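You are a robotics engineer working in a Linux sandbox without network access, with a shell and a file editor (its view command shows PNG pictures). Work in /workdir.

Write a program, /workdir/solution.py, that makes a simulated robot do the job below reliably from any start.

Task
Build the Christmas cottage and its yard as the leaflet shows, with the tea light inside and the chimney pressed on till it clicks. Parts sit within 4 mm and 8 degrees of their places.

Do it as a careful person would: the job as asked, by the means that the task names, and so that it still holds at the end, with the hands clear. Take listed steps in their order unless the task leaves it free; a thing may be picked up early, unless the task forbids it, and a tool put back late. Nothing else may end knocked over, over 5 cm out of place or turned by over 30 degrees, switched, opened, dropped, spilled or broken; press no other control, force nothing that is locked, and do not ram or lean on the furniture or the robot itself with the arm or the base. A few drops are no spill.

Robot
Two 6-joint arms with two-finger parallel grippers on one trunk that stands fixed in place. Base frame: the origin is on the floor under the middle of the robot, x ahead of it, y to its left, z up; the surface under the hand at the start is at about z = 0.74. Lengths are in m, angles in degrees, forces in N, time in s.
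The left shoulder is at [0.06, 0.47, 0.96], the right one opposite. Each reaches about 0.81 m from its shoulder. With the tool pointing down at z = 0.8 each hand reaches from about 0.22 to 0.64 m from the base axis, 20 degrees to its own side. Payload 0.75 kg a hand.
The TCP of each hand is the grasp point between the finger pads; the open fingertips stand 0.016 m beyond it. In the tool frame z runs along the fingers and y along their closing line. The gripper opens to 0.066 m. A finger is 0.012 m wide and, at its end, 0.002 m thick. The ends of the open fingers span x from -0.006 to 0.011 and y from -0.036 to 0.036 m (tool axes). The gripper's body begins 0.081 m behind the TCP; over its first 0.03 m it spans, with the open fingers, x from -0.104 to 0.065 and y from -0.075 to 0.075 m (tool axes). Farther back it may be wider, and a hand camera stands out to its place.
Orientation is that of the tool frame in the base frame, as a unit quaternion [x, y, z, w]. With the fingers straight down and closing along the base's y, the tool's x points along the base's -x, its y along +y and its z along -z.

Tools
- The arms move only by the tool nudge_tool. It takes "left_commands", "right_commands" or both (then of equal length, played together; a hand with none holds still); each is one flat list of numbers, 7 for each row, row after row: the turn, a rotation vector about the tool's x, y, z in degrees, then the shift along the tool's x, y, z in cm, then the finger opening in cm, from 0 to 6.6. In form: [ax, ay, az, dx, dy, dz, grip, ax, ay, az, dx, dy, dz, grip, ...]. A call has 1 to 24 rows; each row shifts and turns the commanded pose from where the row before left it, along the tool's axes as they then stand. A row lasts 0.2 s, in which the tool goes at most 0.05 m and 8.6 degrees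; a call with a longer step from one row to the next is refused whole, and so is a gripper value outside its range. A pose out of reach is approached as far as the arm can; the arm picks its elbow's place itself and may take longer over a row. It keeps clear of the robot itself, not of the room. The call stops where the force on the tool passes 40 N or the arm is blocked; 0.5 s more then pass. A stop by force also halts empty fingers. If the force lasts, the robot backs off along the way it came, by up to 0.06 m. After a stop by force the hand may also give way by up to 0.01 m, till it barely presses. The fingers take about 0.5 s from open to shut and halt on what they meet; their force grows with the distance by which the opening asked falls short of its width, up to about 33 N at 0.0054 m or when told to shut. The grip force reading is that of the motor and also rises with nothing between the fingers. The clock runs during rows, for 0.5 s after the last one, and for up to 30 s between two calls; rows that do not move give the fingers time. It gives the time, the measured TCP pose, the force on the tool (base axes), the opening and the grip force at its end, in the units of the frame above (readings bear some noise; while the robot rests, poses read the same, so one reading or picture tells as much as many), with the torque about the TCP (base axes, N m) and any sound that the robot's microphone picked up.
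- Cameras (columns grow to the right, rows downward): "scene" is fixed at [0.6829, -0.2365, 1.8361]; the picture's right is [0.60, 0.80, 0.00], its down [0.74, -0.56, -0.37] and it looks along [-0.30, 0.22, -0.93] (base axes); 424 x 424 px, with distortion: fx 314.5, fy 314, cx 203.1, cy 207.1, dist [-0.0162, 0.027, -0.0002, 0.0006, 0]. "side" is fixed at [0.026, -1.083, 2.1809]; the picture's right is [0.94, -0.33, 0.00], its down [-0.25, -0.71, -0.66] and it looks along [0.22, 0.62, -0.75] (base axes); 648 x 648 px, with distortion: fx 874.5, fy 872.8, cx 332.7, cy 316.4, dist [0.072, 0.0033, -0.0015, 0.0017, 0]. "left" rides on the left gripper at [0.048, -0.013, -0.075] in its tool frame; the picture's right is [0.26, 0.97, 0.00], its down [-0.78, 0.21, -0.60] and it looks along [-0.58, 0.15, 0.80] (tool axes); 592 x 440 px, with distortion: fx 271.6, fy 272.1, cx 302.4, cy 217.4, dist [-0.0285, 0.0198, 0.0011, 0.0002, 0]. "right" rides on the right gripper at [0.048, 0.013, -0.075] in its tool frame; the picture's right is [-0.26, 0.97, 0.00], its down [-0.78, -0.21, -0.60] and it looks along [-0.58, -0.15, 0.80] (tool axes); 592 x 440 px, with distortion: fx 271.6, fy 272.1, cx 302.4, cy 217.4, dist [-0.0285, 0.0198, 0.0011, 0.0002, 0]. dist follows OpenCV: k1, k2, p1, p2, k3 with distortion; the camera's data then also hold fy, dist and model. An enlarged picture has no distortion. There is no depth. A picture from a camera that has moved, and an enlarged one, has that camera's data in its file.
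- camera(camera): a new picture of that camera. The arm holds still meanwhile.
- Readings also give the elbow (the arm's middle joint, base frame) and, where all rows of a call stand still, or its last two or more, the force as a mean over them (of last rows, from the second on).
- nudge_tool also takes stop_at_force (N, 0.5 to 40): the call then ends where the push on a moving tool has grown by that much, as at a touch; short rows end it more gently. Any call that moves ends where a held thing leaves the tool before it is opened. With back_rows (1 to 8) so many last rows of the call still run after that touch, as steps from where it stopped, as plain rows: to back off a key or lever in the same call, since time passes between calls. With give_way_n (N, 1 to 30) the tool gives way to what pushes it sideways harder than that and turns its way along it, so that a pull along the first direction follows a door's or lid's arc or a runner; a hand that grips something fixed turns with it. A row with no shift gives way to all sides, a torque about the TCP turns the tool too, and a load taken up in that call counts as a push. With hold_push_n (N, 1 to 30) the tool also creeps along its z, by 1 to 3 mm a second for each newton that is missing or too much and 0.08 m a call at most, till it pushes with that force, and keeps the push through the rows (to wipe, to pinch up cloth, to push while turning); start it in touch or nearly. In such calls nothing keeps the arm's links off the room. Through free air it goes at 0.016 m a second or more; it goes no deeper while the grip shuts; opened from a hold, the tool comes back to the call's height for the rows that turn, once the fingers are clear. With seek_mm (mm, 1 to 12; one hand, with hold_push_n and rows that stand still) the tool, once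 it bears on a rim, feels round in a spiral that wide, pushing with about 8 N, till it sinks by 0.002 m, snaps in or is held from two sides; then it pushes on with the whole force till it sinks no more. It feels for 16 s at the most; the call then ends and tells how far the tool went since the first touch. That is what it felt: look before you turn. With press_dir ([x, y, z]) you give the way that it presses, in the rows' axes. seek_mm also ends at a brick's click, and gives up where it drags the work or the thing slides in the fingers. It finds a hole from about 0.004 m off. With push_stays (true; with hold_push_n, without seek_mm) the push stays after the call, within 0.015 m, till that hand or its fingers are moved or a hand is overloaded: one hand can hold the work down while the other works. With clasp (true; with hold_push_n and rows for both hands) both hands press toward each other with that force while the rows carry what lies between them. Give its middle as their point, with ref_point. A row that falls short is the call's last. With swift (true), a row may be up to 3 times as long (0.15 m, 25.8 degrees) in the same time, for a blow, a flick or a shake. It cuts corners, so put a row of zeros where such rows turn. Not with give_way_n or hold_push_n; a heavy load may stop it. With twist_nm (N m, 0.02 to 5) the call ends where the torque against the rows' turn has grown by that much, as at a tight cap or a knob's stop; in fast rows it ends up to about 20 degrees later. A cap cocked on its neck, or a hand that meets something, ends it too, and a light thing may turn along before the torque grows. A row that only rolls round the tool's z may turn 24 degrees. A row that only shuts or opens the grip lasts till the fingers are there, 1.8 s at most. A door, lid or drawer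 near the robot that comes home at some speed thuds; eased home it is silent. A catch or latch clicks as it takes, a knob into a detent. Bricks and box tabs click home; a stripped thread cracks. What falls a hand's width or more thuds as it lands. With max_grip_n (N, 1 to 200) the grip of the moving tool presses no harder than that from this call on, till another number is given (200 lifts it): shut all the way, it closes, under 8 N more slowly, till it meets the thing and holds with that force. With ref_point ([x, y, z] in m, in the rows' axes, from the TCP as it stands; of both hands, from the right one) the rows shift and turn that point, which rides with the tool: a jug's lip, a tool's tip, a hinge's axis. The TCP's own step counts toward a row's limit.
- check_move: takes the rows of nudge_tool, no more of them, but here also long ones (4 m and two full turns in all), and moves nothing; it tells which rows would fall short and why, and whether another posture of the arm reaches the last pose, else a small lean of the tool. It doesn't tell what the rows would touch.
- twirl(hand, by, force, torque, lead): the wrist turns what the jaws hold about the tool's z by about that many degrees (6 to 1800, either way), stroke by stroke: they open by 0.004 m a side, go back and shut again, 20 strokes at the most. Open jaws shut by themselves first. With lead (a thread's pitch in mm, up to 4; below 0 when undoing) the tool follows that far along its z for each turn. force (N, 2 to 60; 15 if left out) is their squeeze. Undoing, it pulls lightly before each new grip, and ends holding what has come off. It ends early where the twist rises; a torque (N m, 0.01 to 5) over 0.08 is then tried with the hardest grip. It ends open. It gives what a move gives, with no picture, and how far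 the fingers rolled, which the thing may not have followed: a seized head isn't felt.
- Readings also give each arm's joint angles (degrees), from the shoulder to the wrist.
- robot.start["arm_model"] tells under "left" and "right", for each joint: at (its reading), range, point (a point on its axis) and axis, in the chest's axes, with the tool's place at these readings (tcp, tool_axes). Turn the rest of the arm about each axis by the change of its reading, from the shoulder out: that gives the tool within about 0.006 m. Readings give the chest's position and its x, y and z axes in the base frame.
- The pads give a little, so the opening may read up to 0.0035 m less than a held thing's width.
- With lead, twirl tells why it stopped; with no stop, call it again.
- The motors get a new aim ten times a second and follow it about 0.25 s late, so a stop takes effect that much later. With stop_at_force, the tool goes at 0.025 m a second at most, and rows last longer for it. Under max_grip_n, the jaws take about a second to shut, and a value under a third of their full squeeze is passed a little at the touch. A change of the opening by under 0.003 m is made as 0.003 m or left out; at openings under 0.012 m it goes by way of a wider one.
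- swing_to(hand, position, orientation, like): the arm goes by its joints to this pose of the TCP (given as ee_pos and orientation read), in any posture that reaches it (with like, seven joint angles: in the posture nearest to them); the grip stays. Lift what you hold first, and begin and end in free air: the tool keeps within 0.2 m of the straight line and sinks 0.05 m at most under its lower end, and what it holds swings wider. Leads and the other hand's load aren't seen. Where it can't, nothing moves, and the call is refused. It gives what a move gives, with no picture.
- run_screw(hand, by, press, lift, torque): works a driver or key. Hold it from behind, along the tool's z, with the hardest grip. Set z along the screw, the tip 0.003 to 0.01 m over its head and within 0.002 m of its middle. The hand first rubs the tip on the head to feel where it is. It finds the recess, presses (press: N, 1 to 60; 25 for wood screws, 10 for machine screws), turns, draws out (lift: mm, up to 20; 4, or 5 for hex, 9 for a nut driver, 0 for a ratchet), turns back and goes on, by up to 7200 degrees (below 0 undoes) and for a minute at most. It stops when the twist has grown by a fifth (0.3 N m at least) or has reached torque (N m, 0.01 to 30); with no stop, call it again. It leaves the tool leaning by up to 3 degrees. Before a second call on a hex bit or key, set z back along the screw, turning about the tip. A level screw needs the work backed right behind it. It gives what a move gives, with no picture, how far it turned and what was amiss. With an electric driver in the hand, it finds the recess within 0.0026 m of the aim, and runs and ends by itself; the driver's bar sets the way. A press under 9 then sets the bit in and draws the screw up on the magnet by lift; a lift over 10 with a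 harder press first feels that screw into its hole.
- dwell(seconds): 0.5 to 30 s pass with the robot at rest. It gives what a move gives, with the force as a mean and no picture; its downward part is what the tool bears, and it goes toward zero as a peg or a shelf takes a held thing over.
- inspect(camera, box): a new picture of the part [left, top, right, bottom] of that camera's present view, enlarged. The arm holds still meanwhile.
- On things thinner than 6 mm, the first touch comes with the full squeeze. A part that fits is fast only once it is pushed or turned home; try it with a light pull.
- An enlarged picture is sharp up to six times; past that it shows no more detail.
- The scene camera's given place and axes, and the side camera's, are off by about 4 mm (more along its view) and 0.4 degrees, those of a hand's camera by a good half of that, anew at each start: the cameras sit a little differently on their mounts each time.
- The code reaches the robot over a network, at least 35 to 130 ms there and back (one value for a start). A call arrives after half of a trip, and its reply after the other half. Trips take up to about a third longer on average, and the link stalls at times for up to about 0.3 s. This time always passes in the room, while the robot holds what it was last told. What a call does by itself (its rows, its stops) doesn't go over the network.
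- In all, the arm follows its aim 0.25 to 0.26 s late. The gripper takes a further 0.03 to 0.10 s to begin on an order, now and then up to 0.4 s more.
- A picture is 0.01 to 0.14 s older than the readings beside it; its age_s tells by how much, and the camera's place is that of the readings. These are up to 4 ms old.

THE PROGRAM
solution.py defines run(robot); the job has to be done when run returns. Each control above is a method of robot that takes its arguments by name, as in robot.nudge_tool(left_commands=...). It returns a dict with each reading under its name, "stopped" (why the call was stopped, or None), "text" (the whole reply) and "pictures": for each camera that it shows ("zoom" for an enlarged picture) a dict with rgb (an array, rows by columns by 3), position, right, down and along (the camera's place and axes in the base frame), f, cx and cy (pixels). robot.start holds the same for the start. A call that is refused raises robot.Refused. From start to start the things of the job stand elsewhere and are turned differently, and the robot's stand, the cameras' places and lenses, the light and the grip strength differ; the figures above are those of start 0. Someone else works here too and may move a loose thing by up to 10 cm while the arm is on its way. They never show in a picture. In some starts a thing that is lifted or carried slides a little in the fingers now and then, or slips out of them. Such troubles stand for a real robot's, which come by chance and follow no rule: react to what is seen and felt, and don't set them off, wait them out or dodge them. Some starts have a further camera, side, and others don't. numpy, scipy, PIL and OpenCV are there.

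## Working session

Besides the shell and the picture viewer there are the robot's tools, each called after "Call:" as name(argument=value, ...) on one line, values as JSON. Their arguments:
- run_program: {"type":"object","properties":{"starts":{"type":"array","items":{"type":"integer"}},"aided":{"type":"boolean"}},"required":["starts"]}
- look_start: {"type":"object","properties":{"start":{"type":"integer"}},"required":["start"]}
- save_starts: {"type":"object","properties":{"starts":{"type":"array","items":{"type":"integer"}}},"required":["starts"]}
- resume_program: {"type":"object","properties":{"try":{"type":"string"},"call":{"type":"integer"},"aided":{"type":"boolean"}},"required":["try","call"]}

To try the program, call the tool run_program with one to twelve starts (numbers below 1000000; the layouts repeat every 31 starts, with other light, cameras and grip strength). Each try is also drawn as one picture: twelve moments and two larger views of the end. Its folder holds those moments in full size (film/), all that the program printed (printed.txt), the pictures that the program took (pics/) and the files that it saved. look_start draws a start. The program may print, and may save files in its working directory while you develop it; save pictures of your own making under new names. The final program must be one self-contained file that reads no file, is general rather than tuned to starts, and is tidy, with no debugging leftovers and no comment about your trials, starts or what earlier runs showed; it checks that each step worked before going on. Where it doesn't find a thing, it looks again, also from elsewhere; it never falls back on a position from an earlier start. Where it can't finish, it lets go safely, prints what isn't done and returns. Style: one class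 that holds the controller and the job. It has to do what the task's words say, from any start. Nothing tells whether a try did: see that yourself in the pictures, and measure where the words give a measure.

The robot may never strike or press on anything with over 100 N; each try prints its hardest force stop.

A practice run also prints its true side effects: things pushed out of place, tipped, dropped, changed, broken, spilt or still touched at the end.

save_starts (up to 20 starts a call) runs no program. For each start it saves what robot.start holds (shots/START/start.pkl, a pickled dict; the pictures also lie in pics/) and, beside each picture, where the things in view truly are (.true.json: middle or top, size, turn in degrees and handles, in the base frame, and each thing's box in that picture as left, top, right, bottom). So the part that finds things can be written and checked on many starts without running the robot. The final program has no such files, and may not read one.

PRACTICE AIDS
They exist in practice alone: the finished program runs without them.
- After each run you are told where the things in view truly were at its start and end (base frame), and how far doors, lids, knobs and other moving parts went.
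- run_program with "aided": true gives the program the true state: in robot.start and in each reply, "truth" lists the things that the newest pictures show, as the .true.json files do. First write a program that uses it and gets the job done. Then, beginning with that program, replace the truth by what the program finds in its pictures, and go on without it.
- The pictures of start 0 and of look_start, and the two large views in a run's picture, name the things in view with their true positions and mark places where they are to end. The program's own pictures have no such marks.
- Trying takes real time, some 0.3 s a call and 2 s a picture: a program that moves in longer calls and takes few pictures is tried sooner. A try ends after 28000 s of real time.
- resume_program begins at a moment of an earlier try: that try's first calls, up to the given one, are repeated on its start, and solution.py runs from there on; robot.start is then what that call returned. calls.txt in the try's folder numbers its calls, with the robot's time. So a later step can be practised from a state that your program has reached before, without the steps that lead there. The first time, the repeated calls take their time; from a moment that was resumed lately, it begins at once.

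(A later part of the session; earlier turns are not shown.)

View /workdir/runs/063_start191/film.png

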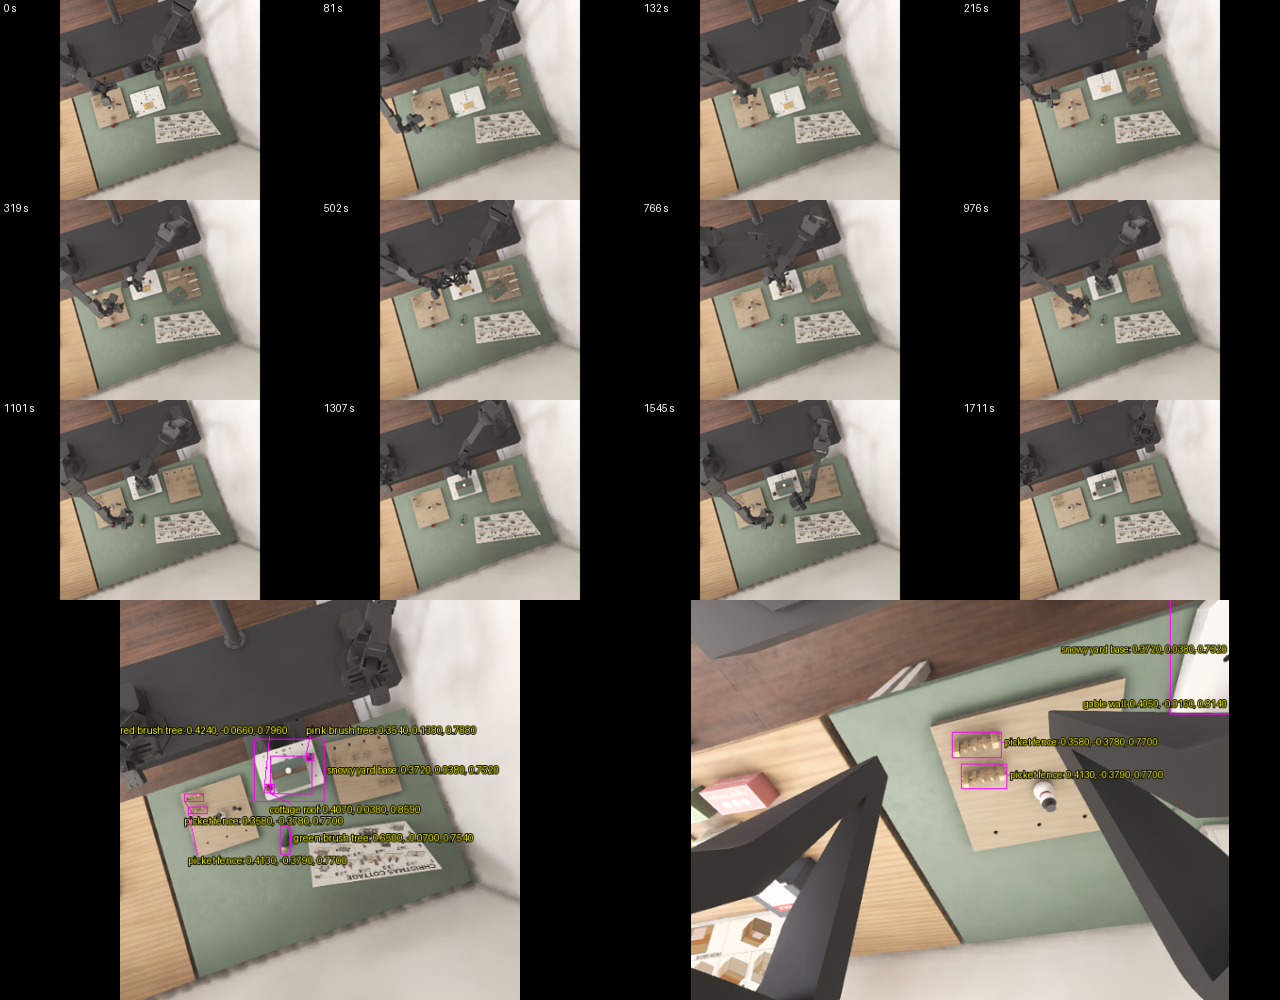

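View /workdir/v/ends1.png

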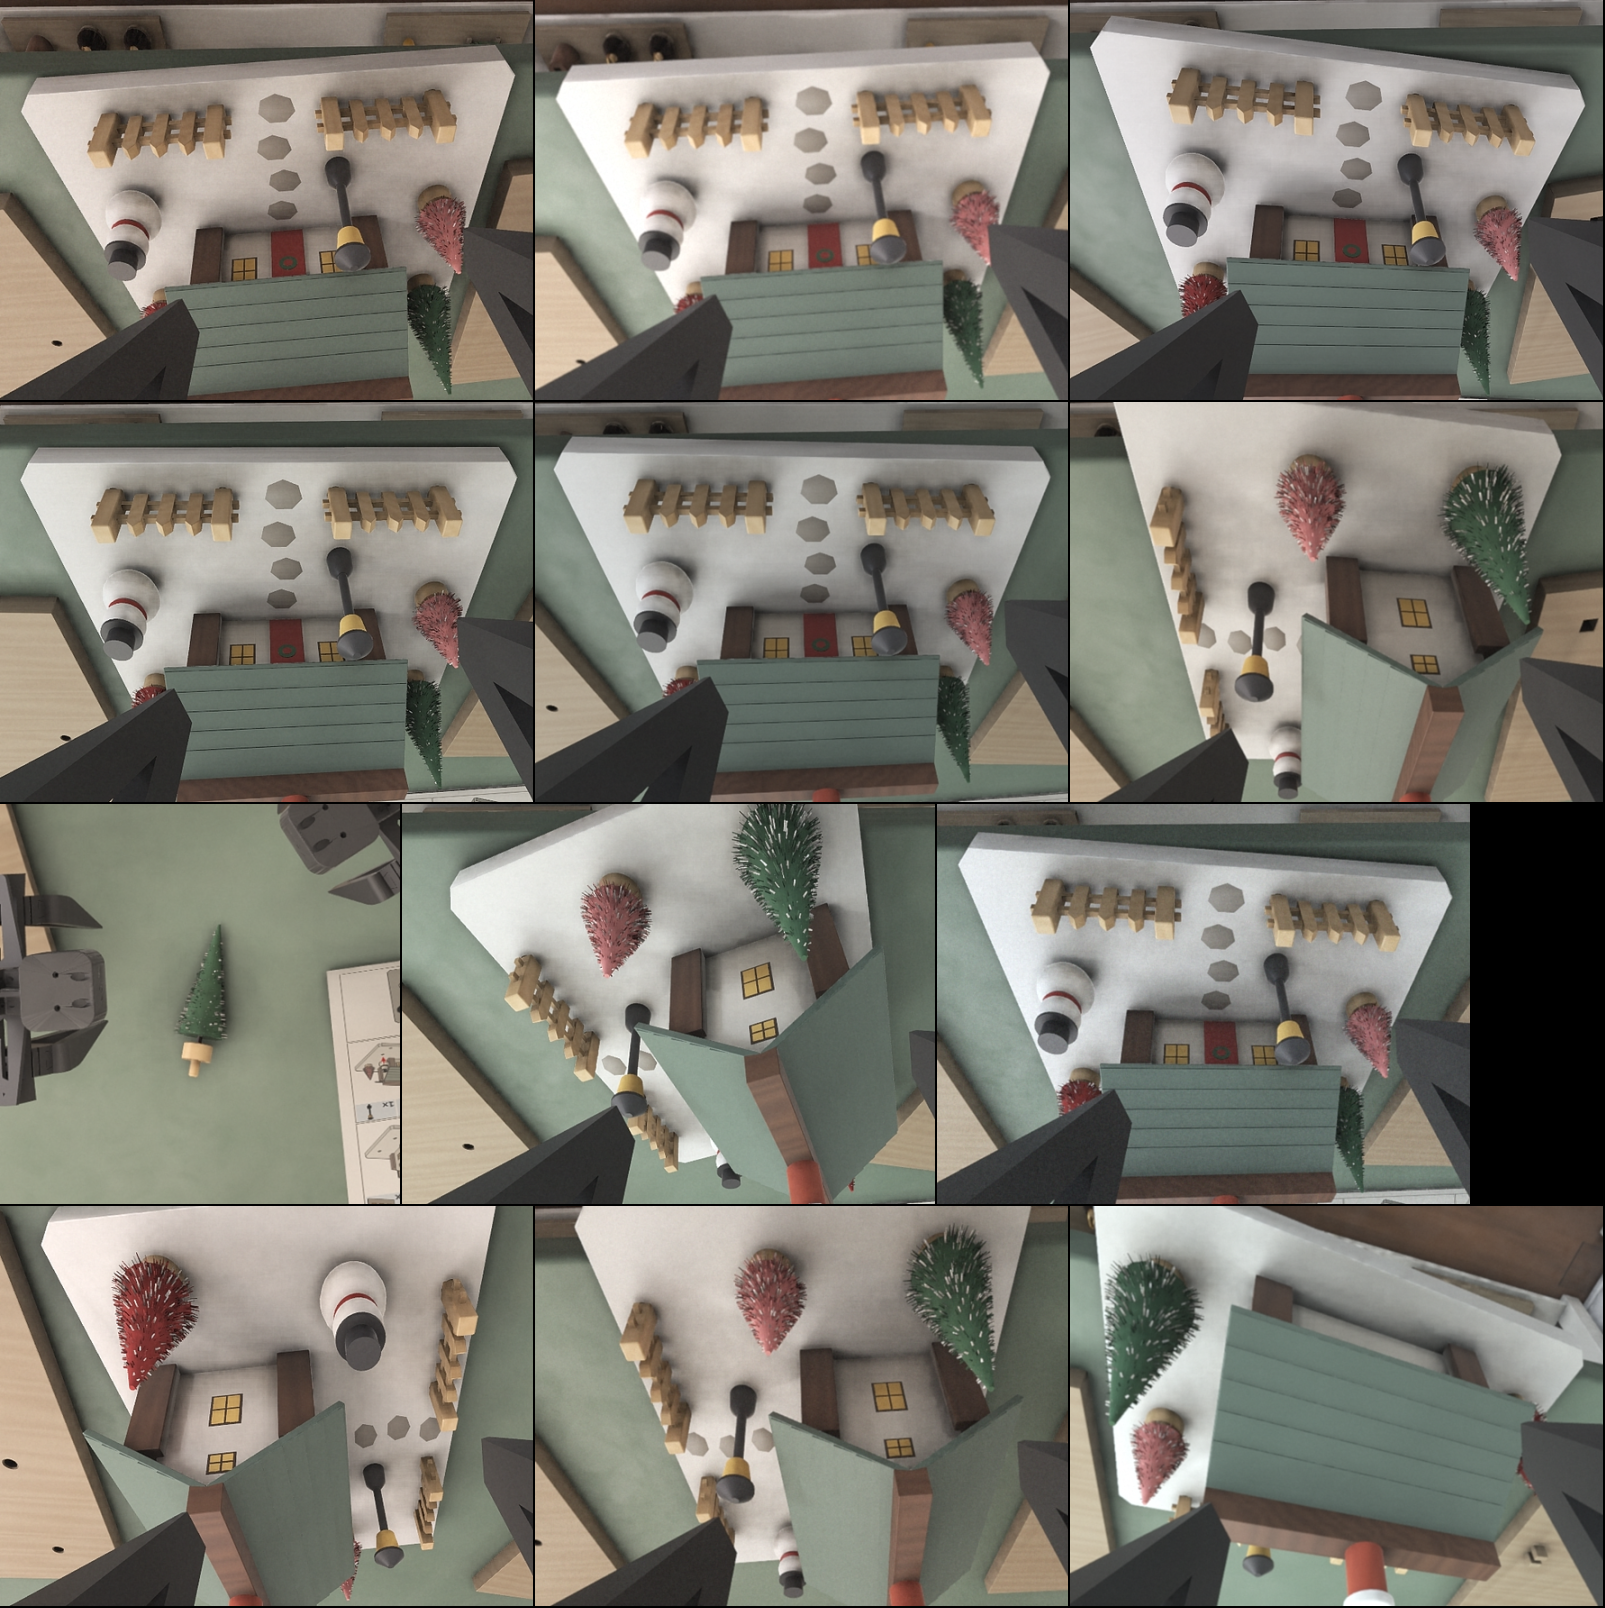

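```bash
cd /workdir; cat src/h_job.py
```

```text
    # ------------------------------------------------------------ the job

    def seated(self, item, parent, spot, slack=3 * MM):
        """Whether a part is in its place."""
        error = difference(item.kind, parent.pose @ spot, item.pose)
        return not item.holder and norm(error[:2]) < slack and abs(error[2]) < 3.5 * MM and norm(error[3:]) < 6 * DEG

    def plan_for(self, item, seat):
        return self.plan(item, ways_round(seat, PARTS[item.kind].turns), PARTS[item.kind].entry + 0.02)

    def plan_aside(self, item):
        """A plan that takes a part away from the base, to stand or lie there. A wall that lay flat could not be taken again."""
        if item.kind in PANELS and not item.holder:
            return None
        for around in ([0.45, -0.5], [0.45, -0.3], [0.4, 0.4], [0.3, -0.3], [0.3, 0.3]):
            for place in islice(self.free_places(item, np.array(around), 0.04), 1):
                level, goals = skin_of(moved(item, place))[:, 2].min(), ways_round(place, 12) * (item.kind in FLAT_FOOTED)
                for yaw in range(0, 360, 30) if item.kind not in ("tea light", "roof") else ():
                    for frame in ways_round(flat(0, 0, 0, yaw) @ pose(turn(X * (104 if "tree" in item.kind else 92) * DEG)), 4):
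                        lying = moved(item, frame)
                        goals.append(shifted(frame, np.r_[(place[:3, 3] - middle_of(lying))[:2],
                                                          level - skin_of(lying)[:, 2].min()]))
                plan = self.plan(item, goals, 0.04, final=False)
                if plan:
                    return plan
        return None

    def bring(self, item, planner):
        """Gets a part into the hand that can take it to its goal, and gives the last link of the plan, if there is one."""
        def sound(plan):
            return plan and abs(plan.start.grip.lean) <= 5

        for _ in range(8):
            plan = planner()
            racked = any(item is other for other in self.borne_by(self.things["rack"]))
            if racked and not sound(plan) and self.draw_rack(lambda: sound(planner())):
                self.locate(item)
                continue
            if not plan and (item.holder or item.kind not in PANELS or item.pose[2, 2] > 0.98):
                return None
            if not plan:
                self.scoop(item)
            elif not item.holder:
                self.take(item, plan.start)
            elif plan.meeting:
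                self.hand_over(item, plan.meeting)
            elif not plan.stopover:
                return plan.end
            elif plan.board:
                self.fit_in(item, plan.board, plan.end)
            else:
                self.set_down(item, plan.end)
        raise Trouble(f"the {item.name} doesn't get into a useful grip")

    def recover(self):
        """After some trouble: blames the grips, takes the hands up out of the work, and makes sure of the robot's command."""
        for arm in self.arms.values():
            if arm.load:
                arm.load.setbacks += 1
                arm.load.faults[arm.load.grip.way] += 1
            with suppress(Trouble):                           # slow fingers may only now show that they are empty
                if self.fast(arm.load):
                    self.let_go(arm, arm.load.grip.opening, self.things["roof"])
                if gap(self.bulk(arm, arm.tool), self.others(arm.load), 0.015) < 0.015 or not arm.synced:
                    path = self.raised(arm, next(self.exits(arm, arm.tool, 0.008)), arm.tool[2, 3] + 0.05)
                    self.follow(arm, path[1:] or path, 0.015, free=False)
            if not arm.synced:
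                with suppress(Trouble):
                    self.swing(arm, tool_at(arm.hand, arm.joints))

    def persist(self, step, *arguments):
        """Tries a step till it says that it is done; a board that has been lost is found again first."""
        reason = "it doesn't stay done"
        for _ in range(TRIES):
            try:
                for board in map(self.things.get, BOARDS):
                    for index in range(len(OUTLOOKS)):
                        if not board.sure:
                            self.find_board(board, self.outlook(index))
                if step(*arguments):
                    return
            except Trouble as trouble:
                reason = trouble
                self.log("TROUBLE", trouble)
                self.recover()
                self.doubt()
        raise Trouble(reason)

    def build(self, name, parent, spot):
        """Does one step of the leaflet; tells whether the part is now in its place.

        The roof, which no hole guides, is judged more strictly.
        """
        item, parent, slack = self.things[name], self.things[parent], (2 if name == "roof" else 3) * MM
        self.empty_hands(item)
        self.locate(parent)
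        if self.fast(item):
            self.put(item, parent.pose @ spot, SEATED, parent)
            item.sure = True
        self.locate(item)
        if not self.seated(item, parent, spot, slack):
            if name == "roof" and self.clicked and self.seated(item, parent, spot, 0.015):
                self.slide_roof(item, parent, spot)
            elif link := self.bring(item, lambda: self.plan_for(item, parent.pose @ spot)):
                self.fit_in(item, parent, link)
            else:
                self.make_room(item, parent.pose @ spot)
        if name == "chimney" and not self.clicked and self.seated(item, parent, spot):
            self.press_home(item, parent)
        item.done = self.seated(item, parent, spot, slack) and (name != "chimney" or self.clicked)
        if item.done:
            self.put(item, item.pose, SEATED, parent)
        return item.done

    def lay_aside(self, item):
        """Puts a part out of the way."""
        self.empty_hands(item)
        self.locate(item)
        self.log("ASIDE", item.name)
        link = self.bring(item, lambda: self.plan_aside(item))
        if not link:
            item.sure = bool(item.holder)
            raise Trouble(f"no grip gets hold of the {item.name}")
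        self.set_down(item, link)
        return True

    def empty_hands(self, kept=None):
        """Puts down whatever else a hand still holds."""
        for arm in self.arms.values():
            if arm.load and arm.load is not kept:
                self.lay_aside(arm.load)
        return True

    def hindrances(self, item, seat):
        """As few loose neighbours of a part or of its seat as have to go for it to be taken there."""
        others = [other for other in map(self.things.get, ("snowman", "lamp") + LOOSE)
                  if not (item.holder or other is item or other.done) and gap([other], [item, moved(item, seat)], 0.2) < 0.2]
        frames, needed = [other.pose for other in others], []
        for other in others:
            other.pose = NOWHERE
        for other, frame in zip(others, frames) if others and self.plan_for(item, seat) else ():
            other.pose = frame
            if not self.plan_for(item, seat):
                other.pose = NOWHERE
                needed.append(other)
        for other, frame in zip(others, frames):
            other.pose = frame
        return needed

    def within_reach(self, item, seat, shift):
        """Whether a hand could set a part into its seat, were the base slid by that much."""
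        kind = PARTS[item.kind]
        with supposing(self.family(self.things["base"]), shift):
            return any(self.easiest(arm, item, ways_round(shifted(seat, shift), kind.turns), grip, kind.entry + 0.02)
                       for grip in kind.grips for arm in self.arms.values())

    def make_room(self, item, seat):
        """For a part that can't be taken to its seat: slides the base, or lays aside what hinders, or else the part itself."""
        shift = self.best_shift(BOARDS[1:] + LOOSE, lambda shift: all(
            self.within_reach(item, seat, shift + [0.008, miss, 0]) for miss in (0.012, -0.012)))
        if norm(shift) <= 0.05 * self.within_reach(item, seat, 0 * Z) or not self.slide(self.things["base"], shift):
            self.lay_aside(next(filter(self.plan_aside, self.hindrances(item, seat)), item))

    def hemmed_in(self, shift):
        """The loose parts that the cottage would put out of reach before their turn, were the base slid by that much."""
        base, room, items = self.things["base"], self.fixed, []
        seats, built = {"base": shifted(base.pose, shift)}, []
        with supposing([base], shift):
            for name, parent, spot in STEPS:
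                item, seats[name] = self.things[name], seats[parent] @ spot
                if name in LOOSE[1:] and gap([item], built + [base], 0.1) < 0.1:
                    self.fixed = room + built
                    plan = self.plan_for(item, seats[name])
                    if not plan or plan.start.cost > 5:
                        items.append(item)
                built.append(thing(item.kind, seats[name]))
        self.fixed = room
        return items

    def borne_by(self, board):
        """The things that stand on a board, or lie well within its edges."""
        inner = board.shape.highs[0, :2] - 0.02
        return [item for item in self.things.values() if item is not board and not item.holder
                and (item.parent is board or np.all(np.abs(carry(inverse(board.pose), middle_of(item)))[:2] < inner))]

    def in_the_way(self, board, shift, names):
        """Those of these things that a board would come too near, were it slid by that much."""
        swept, borne = [moved(board, shifted(board.pose, share * shift)) for share in (1, 0.75, 0.5, 0.25)], self.borne_by(board)
        return (item for item in self.others(*borne) if item.name in names
                and gap(swept, [item], 0.012) < np.clip(gap([board], [item], 0.012) - 2 * MM, -5 * MM, 0.01))

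    def best_shift(self, names, useful=lambda shift: True):
        """The useful shift that takes the base past these things, as near as can be to where both hands reach all of it."""
        base, table = self.things["base"], self.fixed[0].shape.solids[0]
        near = table.low[0] - 0.005 - holes_of(base)[:, 0].min()  # pressing on a seat must not tip the base over the edge
        ideal = np.array([max(near, 0.375), 0.04, base.pose[2, 3]]) - base.pose[:3, 3]
        steps = sorted(lattice((0.01 * X, 20), (0.01 * Y, 12)), key=lambda step: (step[0] < 0, norm(step * [1.5, 1, 1])))
        free = (ideal + step for step in steps if step[0] > -0.035 and not any(self.in_the_way(base, ideal + step, names)))
        return next(filter(useful, free), 0 * Z)

    def clear_way(self):
        """Lays aside the loose parts that lean on the base, keep it from being slid, or would be hemmed in by it."""
        base, loose = self.things["base"], [self.things[name] for name in LOOSE]
        for item in loose[1:]:
            with suppress(Trouble):
                self.locate(item)
        shift, free = self.best_shift(BOARDS[1:] + LOOSE), self.best_shift(BOARDS[1:])
        shift = free if norm(free - shift) > 0.025 else shift * (norm(shift) > 0.025)
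        leaning = [item for item in loose[1:] if gap([base], [item], 0.003) < 0.003]
        awkward = {item.name: item for item in (*leaning, *self.in_the_way(base, shift, LOOSE), *self.hemmed_in(shift))}
        for item in awkward.values():
            if self.plan_aside(item):
                with suppress(Trouble):
                    self.persist(self.lay_aside, item)

    def hold_on(self, board, shift):
        """How a hand can slide a board by that much: by the base's ring, or with a corner of the shut fingertips in a hole."""
        def free(hold):
            stages = [arm_things(hold.arm.hand, shifted(hold.tool, share * shift), hold.opening) for share in (0, 0.5, 1)]
            return (gap(stages[0], borne, 0.008) >= 0.008 and gap(stages[0][2:], [board], 0.008) >= 0.008
                    and gap(sum(stages, []), self.others(board, self.fixed[0], *borne), 0.01) >= 0.01)

        way, borne, holds = unit(shift), self.borne_by(board), []
        for arm, spin, tilt in product([arm for arm in self.arms.values() if not arm.load], range(0, 360, 15), (0, 15, 28, 38)):
            if board.name == "base":
                tool = shifted(board.pose @ flat(0, 35), -0.003 * way) @ grip_pose(Z * 5 * MM * np.sin(tilt * DEG), 0, spin, tilt)
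                holds.append(Record(arm=arm, tool=tool, opening=WIDE, hole=0 * Z,
                                    cost=((tilt - 15) / 25) ** 2 + 3 * norm(np.cross(tool[:3, 1], way)) ** 2))
            tool = board.pose @ grip_pose(0 * Z, 0, spin, tilt) @ flat(-6, 0)
            holds += [Record(arm=arm, tool=shifted(tool, hole - MM * way), opening=0.035, hole=hole,
                             cost=5 + ((tilt - 38) / 10) ** 2 + 8 * norm(unit(hole) - way) ** 2
                             + 12 * norm(unit(tool[:3, 2] * [1, 1, 0]) + way) ** 2)
                      for hole in holes_of(board) if tilt and hole @ way > 0]
        for hold in holds:
            hold.cost += self.strain(hold.arm, shifted(hold.tool, 0.05 * Z), hold.tool, shifted(hold.tool, shift))
        return next((hold for hold in sorted(holds, key=lambda hold: hold.cost) if hold.cost < np.inf and free(hold)), None)

    def slide(self, board, whole):
        """Slides a board by one stroke of a shift; tells whether a hand could get at it."""
        self.log("drag", board.name, board.pose[:3, 3] * 1e3, whole * 1e3)
        for stroke in (0.07, 0.03):
            shift = whole / np.ceil(norm(whole) / stroke)
            if hold := self.hold_on(board, shift):
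                break
        else:
            return False
        arm, within, by_ring = hold.arm, inverse(board.pose) @ hold.tool, not hold.hole.any()
        arm.grip = hold.opening
        self.travel(arm, shifted(hold.tool, 0.05 * Z), room=[hold.tool, shifted(hold.tool, shift)])
        self.confirm([arm], [board])
        arm.grip = WIDE if by_ring else 0
        for height, pace in ((0.015, 0.015), (0.005, 0.01), (-0.001, 0.005)):
            self.move(arm, shifted(board.pose @ within, height * Z), pace, free=height > 0)
        if by_ring:
            self.set_grip(arm, 0, max_grip_n=25)
        else:
            self.press(arm, arm.aim, TOW_FORCE, 0 * Z)
            self.log("TOW", arm.hand, hold.cost, hold.tool[:3, 2], hold.hole * 1e3, twist_between(board.pose @ within, arm.tool) * U)
        for item in self.borne_by(board):
            item.parent = item.parent or board
        for item in map(self.things.get, LOOSE):
            item.sure &= item.done or gap([board], [item], 0.012) >= 0.012
        start, gone = arm.tool, 0 * Z
        goal = shifted(start, -(0.003 if by_ring else TOW_FORCE / 460) * Z)
        for _ in range(2):                                    # a second pull makes up for the arm's giving way
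            if norm(shift - gone) > 0.004 and (arm.opening > 0.04 or not by_ring):
                path, goal = self.line(arm, goal, shifted(goal, shift - gone), 0.007), shifted(goal, shift - gone)
                if self.follow(arm, path, 0.012, free=False)["stopped"]:
                    break
                gone = (arm.tool - start)[:3, 3] * [1, 1, 0] - 0.004 * unit(shift)
                self.log("stroke", shift * 1e3, twist_between(start, arm.tool) * U)
        veer = np.cross(hold.hole, gone) / (hold.hole @ hold.hole + 0.3 * board.shape.radius ** 2)
        self.relocate(board, twisted(board.pose, np.r_[gone - np.cross(veer, hold.hole), veer] * [1, 1, 0, 0, 0, 1]), ROUGHLY)
        self.set_grip(arm, WIDE if by_ring else 0)
        self.move(arm, shifted(arm.tool, 0.015 * Z), pace=0.01, free=False)
        arm.grip = hold.opening
        self.move(arm, shifted(arm.tool, 0.05 * Z), rest=2)
        self.confirm([arm], [board])
        return True

    def draw_base(self, slack=0.025):
        """Slides the base a stroke toward where both hands reach all of it; tells whether there is no more to do."""
        shift = self.best_shift(BOARDS[1:] + LOOSE)
        return norm(shift) < slack or not self.slide(self.things["base"], shift)

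    def draw_rack(self, useful):
        """Slides the rack a stroke nearer, but never far from its place, if that would be useful; tells whether it did."""
        rack = self.things["rack"]
        if self.rack_home is None:
            self.rack_home = rack.pose
        shift = (self.rack_home @ flat(-12, -39) - rack.pose)[:3, 3] * [1, 1, 0]
        if shift[0] > -0.008 or any(self.in_the_way(rack, shift, BOARDS[:2] + LOOSE)):
            return False
        with supposing([rack] + self.borne_by(rack), shift + 0.015 * unit(shift)):
            worthwhile = useful()
        return worthwhile and self.slide(rack, shift)

    def review(self):
        """Looks the whole work over from both sides, and notes which parts don't show in their places."""
        base, shares = self.things["base"], {}
        parts = self.family(base)[1:]
        for arm in self.arms.values():
            if self.watch_from(self.viewpoints(arm, self.family(base), base.pose[:3, 3] + 0.03 * Z, 0.3, elevation=50)):
                for item in parts:
                    self.unsettle(item, 1)
                for name, share in self.observe(self.enlarge(self.shoot(arm.hand), skin_of(base)), self.family(base)).items():
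                    shares[name] = max(share, shares.get(name, 0))
        for name, parent, spot in STEPS:
            item = self.things[name]
            self.log("REVIEW", name, shares.get(name, -1.0), difference(item.kind, self.things[parent].pose @ spot, item.pose) * U)
            item.sure = shares.get(name, 1) > 0.4
            item.done = item.sure and self.seated(item, self.things[parent], spot)
        return True

    def assemble(self):
        self.survey()
        self.log("SURVEYED")
        for _ in range(3):
            self.clear_way()
            with suppress(Trouble):
                self.persist(self.draw_base)
        for _ in range(2):
            for due in accumulate(LEAFLET):
                for step in self.left_of(due):
                    with suppress(Trouble):
                        self.persist(self.build, *step)
                for step in self.left_of(due):
                    self.persist(self.build, *step)
            self.persist(self.review)
            if not self.left_of(STEPS):
                break

    def left_of(self, steps):
        return [step for step in steps if step[0] not in self.things or not self.things[step[0]].done]

    def finish(self):
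        """Puts down what the hands still hold, and takes them clear."""
        with suppress(Trouble):
            self.persist(self.empty_hands)
        for arm in self.arms.values():
            if arm.load:
                with suppress(Trouble):
                    self.release(arm)
        for arm in [*self.arms.values()] * 2:
            with suppress(Trouble):
                self.withdraw(arm)

    def work(self):
        try:
            self.assemble()
        except Trouble as trouble:
            print(f"Stopped: {trouble}.")
        finally:
            self.finish()
            missing = [name for name, _, _ in self.left_of(STEPS)]
            print(f"Not in place: {', '.join(missing)}." if missing else "The cottage and its yard are built.")
```

```bash
cd /workdir; cat src/e_plan.py
```

```text
    # ------------------------------------------------------------ planning ways

    def partner(self, arm):
        return next(other for other in self.arms.values() if other is not arm)

    def strain(self, arm, *tools):
        """How awkward some postures are: infinite where the arm can't take them, or not one after the other."""
        total, last = 0, None
        for joints in (self.joints_to(arm, tool) for tool in tools):
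            if joints is None or np.any(joints < JOINT_LOW) or np.any(joints > JOINT_HIGH):
                return np.inf
            _, _, elbow, _, wrist, roll = joints / DEG
            if last is not None and abs(roll - last) > 90:
                return np.inf
            total, last = total + (max(55 - elbow, 0) / 20) ** 2 + (max(35 - wrist, 0) / 20) ** 2, roll
        return total

    def bulk(self, arm, tool):
        """The arm with its load, were its tool there."""
        load = [thing(arm.load.kind, tool @ arm.load.hold)] if arm.load else []
        return arm_things(arm.hand, tool, max(arm.opening, arm.grip)) + load

    def obstacles(self, arm):
        other = self.partner(arm)
        return self.others(arm.load) + arm_things(other.hand, other.tool, other.opening)

    def passable(self, arm, path, margin):
        """Whether a path keeps a margin from everything; near its ends the margin is less."""
        obstacles, tools = self.obstacles(arm), [self.true_tool(arm, joints) for joints in path]
        gone = np.cumsum([0] + [norm(twist_between(*pair) * [1, 1, 1, 0.12, 0.12, 0.12]) for pair in pairwise(tools)])
        ends = [max(gap(self.bulk(arm, tool), obstacles, margin), 0) - 3 * MM for tool in (tools[0], tools[-1])]
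        needed = np.minimum(margin, np.minimum(ends[0] + 8 * margin * gone, ends[1] + 8 * margin * (gone[-1] - gone)))
        return all(gap(self.bulk(arm, tool), obstacles, need) >= need for tool, need in zip(tools, needed) if need > 0)

    def raised(self, arm, path, height):
        """A path led on up to a height, drawn in toward the shoulder as far as the reach demands."""
        tool, path = self.true_tool(arm, path[-1]), list(path)
        inward = unit((shoulder(arm.hand) - tool[:3, 3]) * [1, 1, 0])
        while tool[2, 3] < height:
            options = [shifted(tool, 0.02 * Z + inward * step) for step in np.arange(0, 0.05, 0.004)]
            tool = next((option for option in options if self.strain(arm, option) < np.inf
                         and norm(self.joints_to(arm, option) - path[-1]) < 2), None)
            if tool is None:
                break
            path.append(self.joints_to(arm, tool))
        return path

    def exits(self, arm, tool, margin):
        """Short straight paths from a pose to where the arm can rise freely; the last of them stays where it is."""
        for shift in [0 * Z] + [distance * way for distance in (0.03, 0.06, 0.1) for way in (-tool[:3, 2], -X, X, -Y, Y)]:
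            stages = [shifted(tool, share * shift) for share in np.linspace(0, 1, 1 + round(norm(shift) / 0.01))]
            if self.strain(arm, *stages[1:]) < np.inf:
                path = [self.joints_to(arm, stage) for stage in stages]
                if self.passable(arm, self.raised(arm, path, stages[-1][2, 3] + 0.09), margin):
                    yield path
        yield [self.joints_to(arm, tool)]

    def route(self, arm, goal, margin):
        """A free path of the joints to a pose of the tool, or None."""
        def joined(first, second):
            for detour, height in product(([], [self.joints_to(arm, self.rest_pose(arm))]), (0, 0.88, 0.93, 0.98, 1.03, 1.08)):
                path, last = self.raised(arm, first, height), self.raised(arm, second, height)[::-1]
                for joints in detour + last[:1]:
                    span = joints - path[-1]
                    count = int(max(norm(span[:3]) / (3 * DEG), norm(span[3:]) / (6 * DEG))) + 1
                    path += [path[-1] + span * (index + 1) / count for index in range(count)]
                if self.passable(arm, path + last[1:], margin):
                    return path[1:] + last[1:]
            return None

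        path = joined([arm.joints], [self.joints_to(arm, goal)])
        for ends in () if path else product(islice(self.exits(arm, arm.tool, margin), 2),
                                            islice(self.exits(arm, goal, margin), 1)):
            path = path or joined(*ends)
        return path

    def rest_pose(self, arm):
        return pose(DOWN, [0.25, 0.36 * SIDE[arm.hand], 1.04])

    def travel(self, arm, goal, alone=False, room=()):
        """Takes the tool to a pose. The other arm makes way if it is near the path, or near these further poses."""
        if self.joints_to(arm, goal) is None:
            raise Trouble("a place is out of reach")
        other = self.partner(arm)
        path = self.route(arm, goal, 0.025)
        if not alone and (not path or any(gap(self.bulk(arm, tool), self.bulk(other, other.tool), 0.03) < 0.03
                                          for tool in (goal, *room))):
            if not self.withdraw(other) and self.withdraw(arm):
                self.withdraw(other)
            path = self.route(arm, goal, 0.025)
        for margin in (0.02, 0.012, 0.005):
            path = path or self.route(arm, goal, margin)
        if not path:
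            raise NoWay("there is no free way")
        if self.follow(arm, path, rest=2)["stopped"]:
            raise Trouble("the arm was stopped on its way")

    def withdraw(self, arm):
        """Takes an arm out of the way; tells whether it could go."""
        with suppress(NoWay):
            self.travel(arm, self.rest_pose(arm), alone=True)
            return True
        return False

    def settle(self, arm, goal, slack, tries=4):
        """Corrects the tool till its pads are within some slack of their goal."""
        for _ in range(tries):
            error = lever(arm.tool[:3, :3] @ PADS) @ twist_between(arm.tool, goal)
            if norm(error[:3]) < slack and norm(error[3:]) < 1.5 * DEG:
                break
            self.move(arm, goal)

    def viewpoints(self, arm, items, target, distance, axis=None, busy=(), elevation=35):
        """Poses from which a hand sees some things, if it can be along a level axis, each with its cost."""
        rows = np.vstack([np.c_[carry(item.pose, item.shape.patches[::4, :3]), item.shape.patches[::4, 3:6] @ item.pose[:3, :3].T]
                          for item in items])
        choices, views = [], []
        for azimuth in range(0, 360, 15):
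            askew = 0 if axis is None else 2 * (1 - abs(turn(Z * azimuth * DEG)[:, 0] @ unit(axis * [1, 1, 0])))
            for slope in (25, 35, 47, 60):
                for scale in (1, 1.3, 1.6, 2):
                    tool = eye_pose(arm, target, distance * scale, slope, azimuth)
                    choices.append((self.strain(arm, tool) + askew + ((slope - elevation) / 35) ** 2 + 2 * (scale - 1), tool))
        others = self.others(*map(self.things.get, {item.name for item in items})) + list(busy)
        for cost, tool in sorted(choices, key=lambda choice: choice[0]):
            if cost >= min([view.cost + 1.5 for view in views] + [12]):
                break
            if gap(arm_things(arm.hand, tool, WIDE), others + items, 0.03) >= 0.03:
                eye = (tool @ arm.lens)[:3, 3]
                rays = rows[:, :3] - eye
                weight = np.maximum(-(unit(rays) * rows[:, 3:]).sum(1), 0) / (0.02 + norm(rows[:, :3] - target))
                hidden = np.average(cast(others, eye, unit(rays))[0] < norm(rays) - 2 * MM, weights=weight + 1e-12)
                views.append(Record(arm=arm, tool=tool, cost=cost + 6 * hidden))
        return views

    def watch_from(self, views, alone=False):
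        """Takes a hand to the best of these viewpoints to which there is a way. Gives its arm, or None."""
        for view in sorted(views, key=lambda view: view.cost)[:8]:
            if not alone or self.route(view.arm, view.tool, 0.02):
                view.arm.grip = WIDE
                self.travel(view.arm, view.tool, alone)
                return view.arm
        return None

    # ------------------------------------------------------------ planning grips

    def held_grip(self, item):
        return altered(item.grip, pose=inverse(item.hold))

    def easiest(self, arm, item, frames, grip, rise, bound=12):
        """Of several poses of a part, the one that is easiest to reach with this grip, as a link of a plan, or None.

        Where the open fingers have no room, a narrower opening is tried.
        """
        obstacles, best = self.others(item), None
        tools = [(frame, frame @ grip.pose) for frame in frames]
        choices = [(self.strain(arm, tool) + (1 + tool[2, 2]) + 4 * tool[2, 1] ** 2, frame, tool)
                   for frame, tool in tools if tool[2, 2] < (0.2 if item.holder else 0.05) and abs(tool[2, 1]) < 0.5]
        for effort, frame, tool in sorted(choices, key=lambda choice: choice[0]):
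            if effort >= bound:
                break
            effort += self.strain(arm, tool, shifted(tool, rise * Z)) - self.strain(arm, tool)
            for cost, opening in ((effort, grip.opening), (effort + 1, grip.width + 9 * MM), (effort + 4, grip.width + 4.5 * MM)):
                for height in (0.003 if item.holder else 0, 0.015, 0.04):
                    if cost < bound:
                        pieces = arm_things(arm.hand, shifted(tool, height * Z), opening)
                        far = gap(pieces[2:], obstacles + [moved(item, frame)], 0.03)
                        near = far > 0.008 and min(gap(pieces[:2], obstacles, 0.007),
                                                   2 * gap(pieces[:2], [moved(item, frame)], 0.004))
                        cost += (1 - near / 0.007) ** 2 + 2 * (1 - far / 0.03) ** 2 if near > 0.001 else np.inf
                if cost < bound:
                    bound, best = cost, Record(arm=arm, grip=grip, frame=frame, opening=opening, cost=cost)
        return best

    def makeshift(self, item, frames, grips):
        """For a part that no proper grip reaches: a link with one that leans as little as can be, or None.

        What stands in a hole or in clips bears little of that.
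        """
        best, most = Record(cost=19, grip=None), 5 if item.parent else 25
        grips = [altered(grip, pose=swivelled(grip.pose, lean * X + tilt * Y), lean=lean,
                         cost=MAKESHIFT_COST + grip.cost + (lean / 12) ** 2)
                 for grip, lean, tilt in product(grips, range(-most, most + 1, 5), (0, 5, -5))]
        for grip, arm in product(sorted(grips, key=lambda grip: grip.cost), self.arms.values()):
            link = grip.cost < best.cost and self.easiest(arm, item, frames, grip, 0.04, best.cost - grip.cost)
            best = altered(link, cost=link.cost + grip.cost) if link else best
        return best.grip and best

    def free_places(self, item, around, margin):
        """Upright poses of a part on level ground and away from other things, those nearest to a point first."""
        table, supports = self.fixed[0].shape.solids[0], self.supports()
        places, rim = TABLE_GRID[::4, ::4].reshape(-1, 3), item.shape.radius + margin / 2
        places = places[np.all((places > table.low + rim)[:, :2] & (places < table.high - rim)[:, :2], 1)]
        heights = ground(supports, places[:, None] + lattice((X, 1), (Y, 1)) * item.shape.radius)
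        places = np.c_[places[:, :2], heights[:, 0]][np.ptp(heights, axis=1) < MM]
        for place in places[np.argsort(norm(places[:, :2] - around[:2]))]:
            probe = [moved(item, pose(None, place + (0.004 - item.shape.skin[:, 2].min()) * Z))]
            if gap(probe, supports, 0.003) >= 0.003 and gap(probe, self.others(item, *supports), margin) >= margin:
                yield shifted(probe[0].pose, -0.004 * Z)

    def stopovers(self, item):
        """Where a part can be stood to be taken anew, on level ground or in a free hole.

        Gives what bears it, its pose, and the slant at which it is put down: the squat tea light rights itself.
        """
        if item.kind in FLAT_FOOTED:
            spots = [carry(self.things["base"].pose, -0.06 * Y),
                     [0.3, -0.05], [0.3, 0.05], [0.42, 0], [0.36, -0.25], [0.36, 0.25]]
            frames = [frame for around in spots for frame in islice(self.free_places(item, np.array(around), 0.02), 1)]
            return [(None, frame, slant) for slant in ((0, 15, 30) if item.kind == "tea light" else (0,)) for frame in frames]
        holes = [(self.things[name], self.things[name].pose @ flat(*spot)) for name, spots in
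                 (("base", YARD_HOLES), ("board", BOARD_HOLES)) for spot in spots.values() if item.kind in spots]
        return [(board, frame, 0) for board, frame in holes if norm(frame[:3, 3] - item.pose[:3, 3]) > 0.01
                and gap([moved(item, frame)], self.others(item, board, self.fixed[0]), 0.005) >= 0.005]

    def meeting(self, item, giver, taker):
        """How one hand can pass a part to the other: the cost, the part's pose and both grips, or None."""
        def hand(link, grip, back, opening):
            pieces = arm_things(link.arm.hand, backed(grip, back), opening)
            return pieces[:3] + pieces[4:]

        second, choices = taker.grip.pose, []
        for spin in range(0, 360, 30 if PARTS[item.kind].round else 360):
            first = flat(0, 0, 0, spin) @ giver.grip.pose
            room = 0.015 * (first[:3, 2] @ second[:3, 2] < 0.55)
            for back in (0, 0.015, 0.035):
                if room > 0.004:
                    room = gap(hand(giver, first, 0, giver.grip.width), hand(taker, second, back, taker.grip.opening), room)
                if room > 0.004:
                    room = gap(hand(giver, first, back, giver.grip.opening), hand(taker, second, 0, taker.grip.width), room)
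            if room > 0.004:
                choices.append((4 * (1 - room / 0.015) ** 2, first))
        best, obstacles = None, self.others(item)
        for cramp, first in sorted(choices, key=lambda choice: choice[0])[:3]:
            pairs = ((giver.arm, first), (taker.arm, second))
            merit = sum(ATTITUDES @ grip[:3, 2] @ [0.25, -0.5 * SIDE[arm.hand], -0.83] for arm, grip in pairs)
            for attitude in ATTITUDES[np.argsort(-merit)[:25]]:
                for place in ((0.33, 0, 1.0), (0.28, 0, 0.93), (0.4, 0, 1.05), (0.33, -0.15, 0.98), (0.33, 0.15, 1.02)):
                    frame = pose(attitude, place - attitude @ item.shape.middle)
                    cost = cramp + sum(self.strain(arm, frame @ grip, backed(frame @ grip, 0.06)) for arm, grip in pairs)
                    if cost < (best.cost - 0.1 if best else np.inf):
                        bodies = [arm_things(arm.hand, frame @ grip, WIDE) for arm, grip in pairs]
                        if (gap(bodies[0] + bodies[1] + [moved(item, frame)], obstacles, 0.03) >= 0.03
                                and gap(bodies[0][2:], bodies[1][2:], 0.025) >= 0.025):
                            best = Record(cost=cost, frame=frame, hold=inverse(first), grip=taker.grip)
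        return best

    def plan(self, item, goals, rise, final=True):
        """The next step in taking a part to one of some poses, or None.

        That is one grip for the whole way, or the first of several: the hands may pass the part on, and it may be stood
        somewhere and taken anew. A hold that is gentle, is on a cone or has failed counts as worse.
        Unless the goal is final, any last grip will do.
        """
        def risk(grip):
            on_cone = "tree" in item.kind and grip.squeeze < FULL_SQUEEZE
            return (10 / grip.squeeze) ** 2 + CONE_COST * on_cone + 1.5 * item.faults[grip.rank] + 2.5 * item.faults[grip.way]

        kind, arms, care = PARTS[item.kind], list(self.arms.values()), 1 if final else 0.1
        grips = sorted((altered(grip, cost=grip.cost + risk(grip)) for grip in kind.grips), key=lambda grip: grip.cost)
        held = item.holder and Record(arm=item.holder, cost=0, grip=self.held_grip(item))
        choices = [(arm, grip) for grip in grips for arm in arms]
        source = Record(frames=ways_round(item.pose, kind.turns if kind.round else 1), rise=0.04, links={})
        goal, meetings = Record(frames=goals, rise=rise, links={}), {}

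        def link(place, arm, grip):
            if held and place is source:
                return held
            if (arm.hand, id(grip)) not in place.links:
                place.links[arm.hand, id(grip)] = self.easiest(arm, item, place.frames, grip, place.rise)
            return place.links[arm.hand, id(grip)]

        def links_to(place, bound=np.inf):
            return list(filter(None, (link(place, arm, grip) for arm, grip in choices if grip.cost < bound)))

        def direct(first, second, weight, best):
            for arm, grip in [(held.arm, held.grip)] if held and first is source else choices:
                cost = weight * grip.cost
                start = cost < best.cost and link(first, arm, grip)
                end = start and cost + start.cost < best.cost and link(second, arm, grip)
                if end and cost + start.cost + end.cost < best.cost:
                    best = Record(start=start, end=end, meeting=None, stopover=False, cost=cost + start.cost + end.cost)
            return best

        def passing(giver, taker):
            if (id(giver), id(taker)) not in meetings:
                meetings[id(giver), id(taker)] = self.meeting(item, giver, taker)
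            return meetings[id(giver), id(taker)]

        def varied(links, count=3):
            holds = {}
            for each in sorted(links, key=lambda each: each.cost + each.grip.cost):
                holds.setdefault((each.arm.hand, each.grip.rank), {}).setdefault(each.grip.way, each)
            return [each for alike in holds.values() for each in islice(alike.values(), count)]

        best = direct(source, goal, care, Record(start=None, cost=np.inf))
        if best.start and (item.setbacks < 2 if held else best.cost < HANDOVER_COST + 1):
            return best
        best.cost += 4 * item.setbacks if held else 0
        starts, ends, halts = [held] if held else links_to(source), links_to(goal), []
        if not starts:
            start = ends and self.makeshift(item, source.frames, [
                altered(grip, cost=risk(grip)) for grip in grips] if kind.round else grips)
            return Record(start=start) if start else None
        for board, frame, slant in self.stopovers(item) if ends and final else ():
            stop, toll = Record(frames=ways_round(frame, 12), rise=0.04, links={}), STOPOVER_COST + 2 * bool(board) + slant / 10
            tilts = [on_edge(item, turn(Y * sign * slant * DEG)) for sign in (1, -1)]
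            landing = Record(frames=[way @ tilt for way in stop.frames for tilt in tilts], rise=0.04, links={}) if slant else stop
            there = direct(source, landing, 1 if board else 0.2, Record(start=None, cost=best.cost - toll))
            toll += direct(stop, goal, care, Record(start=None, cost=np.inf)).cost if there.start or board else np.inf
            if there.start and toll + there.cost < best.cost:
                best = altered(there, stopover=True, board=board, cost=toll + there.cost)
            if board and toll + HANDOVER_COST < best.cost:
                halts += [altered(halt, cost=toll + halt.cost) for halt in links_to(stop, 3)]
        ends += varied(halts, 12)
        chains = [(start, end) for start in starts for end in ends if start.arm is not end.arm]
        sidelong = sorted((grip for grip in grips if abs(grip.pose[2, 2]) < 0.6), key=lambda grip: abs(grip.pose[2, 2]) > 0.1)
        aids = {arm.hand: [Record(arm=self.partner(arm), grip=grip) for grip in sidelong] for arm in arms}
        chains += [(start, aid, end) for start, end in product(starts, varied(ends))
                   if start.arm is end.arm for aid in aids[start.arm.hand]]
        chains += [(start, *pair, end) for start, end in product(varied(starts), varied(ends))
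                   if start.arm is not end.arm and item.kind in PANELS
                   for pair in product(aids[start.arm.hand][:10], aids[end.arm.hand][:10])]
        costs = [links[0].cost + sum(HANDOVER_COST + risk(giver.grip) for giver in links[:-1]) + links[-1].cost
                 + care * links[-1].grip.cost for links in chains]
        for cost, links in sorted(zip(costs, chains), key=lambda chain: chain[0]):
            if cost > best.cost - (0.5 if len(links) == 2 else 3) or len(meetings) > (3000 if kind.round else 12000):
                break
            for taker, giver in pairwise(links[::-1]):
                cost = cost + passing(giver, taker).cost if cost < best.cost and passing(giver, taker) else np.inf
            if cost < best.cost:
                best = Record(start=links[0], end=links[-1], meeting=passing(*links[:2]), stopover=False, cost=cost)
        return best if best.start else None
```

```bash
cd /workdir; export OMP_NUM_THREADS=1; ls runs/063_start191/pics | sed -n 20,150p | tr '\n' ' '; echo; sed -n 60,135p runs/063_start191/calls.txt | cut -c1-110; ls dev; ls runs | grep -E "start(5|36|67|98|129|160|191|253)$"
```

```text
008_scene.png 009_zoom.json 009_zoom.png 010_zoom.json 010_zoom.png 011_left.json 011_left.png 012_right.json 012_right.png 016_scene.json 016_scene.png 017_zoom.json 017_zoom.png 018_zoom.json 018_zoom.png 019_left.json 019_left.png 020_right.json 020_right.png 023_right.json 023_right.png 024_zoom.json 024_zoom.png 027_right.json 027_right.png 028_zoom.json 028_zoom.png 029_scene.json 029_scene.png 030_zoom.json 030_zoom.png 033_right.json 033_right.png 034_zoom.json 034_zoom.png 037_right.json 037_right.png 038_zoom.json 038_zoom.png 039_scene.json 039_scene.png 040_zoom.json 040_zoom.png 043_right.json 043_right.png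 044_zoom.json 044_zoom.png 047_right.json 047_right.png 048_zoom.json 048_zoom.png 049_scene.json 049_scene.png 050_zoom.json 050_zoom.png 054_right.json 054_right.png 055_zoom.json 055_zoom.png 058_right.json 058_right.png 059_zoom.json 059_zoom.png 060_scene.json 060_scene.png 061_zoom.json 061_zoom.png 066_right.json 066_right.png 067_zoom.json 067_zoom.png 072_right.json 072_right.png 073_zoom.json 073_zoom.png 074_scene.json 074_scene.png 075_zoom.json 075_zoom.png 079_left.json 079_left.png 090_left.json 090_left.png 092_left.json 092_left.png 104_left.json 104_left.png 106_left.json 106_left.png 117_left.json 117_left.png 123_right.json 123_right.png 124_zoom.json 124_zoom.png 127_right.json 127_right.png 128_zoom.json 128_zoom.png 129_scene.json 129_scene.png 130_zoom.json 130_zoom.png 132_left.json 132_left.png 133_zoom.json 133_zoom.png 143_right.json 143_right.png 144_left.json 144_left.png 146_right.json 146_right.png 147_zoom.json 147_zoom.png 148_left.json 148_left.png 149_zoom.json 149_zoom.png 156_right.json 156_right.png 157_left.json 157_left.png 160_right.json 160_right.png 161_zoom.json 161_zoom.png 162_left.json 162_left.png 163_zoom.json 163_zoom.png 
60 140.7 s camera
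61 141.0 s inspect
62 141.1 s camera
63 141.2 s inspect
64 160.7 s nudge_tool
65 161.5 s nudge_tool
66 161.6 s camera
67 163.1 s nudge_tool
68 164.2 s nudge_tool
69 165.2 s nudge_tool
70 167.0 s nudge_tool
71 169.6 s nudge_tool
72 170.7 s nudge_tool
73 172.1 s nudge_tool
74 173.5 s nudge_tool
75 174.8 s nudge_tool
76 174.9 s camera
77 178.0 s nudge_tool
78 178.1 s camera
79 179.7 s nudge_tool
80 180.6 s nudge_tool
81 182.0 s nudge_tool
82 184.2 s nudge_tool
83 186.7 s nudge_tool
84 187.9 s nudge_tool
85 189.3 s nudge_tool
86 190.7 s nudge_tool
87 192.0 s nudge_tool
88 192.1 s camera
89 194.9 s nudge_tool
90 194.9 s camera
91 196.5 s nudge_tool
92 197.5 s nudge_tool
93 198.7 s nudge_tool
94 200.6 s nudge_tool
95 203.2 s nudge_tool
96 204.4 s nudge_tool
97 205.8 s nudge_tool
98 207.1 s nudge_tool
99 208.5 s nudge_tool
100 208.6 s camera
101 214.8 s nudge_tool
102 216.6 s nudge_tool
103 222.1 s nudge_tool
104 224.9 s nudge_tool
105 224.9 s camera
106 225.1 s inspect
107 230.1 s nudge_tool
108 230.2 s camera
109 230.3 s inspect
110 230.4 s camera
111 230.5 s inspect
112 236.5 s nudge_tool
113 236.5 s camera
114 236.6 s inspect
115 238.2 s nudge_tool
116 239.2 s nudge_tool
117 240.2 s nudge_tool
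118 241.5 s nudge_tool
119 243.1 s nudge_tool
120 244.5 s nudge_tool
121 248.7 s nudge_tool
122 251.8 s nudge_tool
123 251.8 s camera
124 251.9 s camera
125 253.8 s nudge_tool
126 253.8 s camera
127 253.9 s inspect
128 253.9 s camera
129 254.0 s inspect
130 255.5 s nudge_tool
131 256.7 s nudge_tool
132 257.8 s nudge_tool
133 259.0 s nudge_tool
134 260.4 s nudge_tool
135 260.4 s camera
an1.py
an2.py
build.py
cal0.pkl
cal1.py
cal2.py
cal3.py
cam.py
col.py
conecases.txt
cu.py
devkit.py
dv.py
ed.py
ends
ev
ev.py
exp1.py
exp10.py
exp11.py
exp12.py
exp13.py
exp14.py
exp15.py
exp16.py
exp17.py
exp18.py
exp19.py
exp2.py
exp20.py
exp21.py
exp22.py
exp23.py
exp24.py
exp3.py
exp4.py
exp5.py
exp6.py
exp7.py
exp8.py
exp9.py
fitfinger.py
fitshape.py
fs2.py
kin.py
lag.py
lay.pkl
lay.py
leaf.py
lg
lr
m1.py
m2.py
m3.py
m4.py
m5.py
m6.py
m7.py
mc.py
meas.py
ov.py
pins.py
pl.py
pl2.py
pl3.py
pl4.py
plot.py
probe.py
resume.txt
rp.py
s0.pkl
scene0.py
see
show
shp.py
sm
sv.py
sv2.py
sv3.py
t1.py
t100.py
t101.py
t102.py
t103.py
t104.py
t105.py
t106.py
t107.py
t108.py
t109.py
t110.py
t111.py
t112.py
t120.py
t121.py
t122.py
t123.py
t124.py
t125.py
t126.py
t127.py
t2.py
t20.py
t21.py
t22.py
t23.py
t24.py
t25.py
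t26.py
t27.py
t28.py
t29.py
t3.py
t30.py
t31.py
t32.py
t33.py
t34.py
t35.py
t36.py
t37.py
t38.py
t39.py
t4.py
t40.py
t41.py
t42.py
t43.py
t44.py
t45.py
t46.py
t47.py
t48.py
t49.py
t5.py
t50.py
t6.py
t60.py
t61.py
t62.py
t63.py
t64.py
t65.py
t66.py
t67.py
t68.py
t69.py
t7.py
t70.py
t71.py
t72.py
t73.py
t74.py
t75.py
t8.py
t80.py
t81.py
t82.py
t83.py
t84.py
t85.py
t86.py
t87.py
t88.py
t89.py
t9.py
t90.py
t91.py
tape.py
taps.py
taps2.py
trace.py
treeseq.py
treestat.py
tw
util.py
wide
014_start5
023_start5
028_start36
040_start67
045_start253
054_start129
063_start191
```

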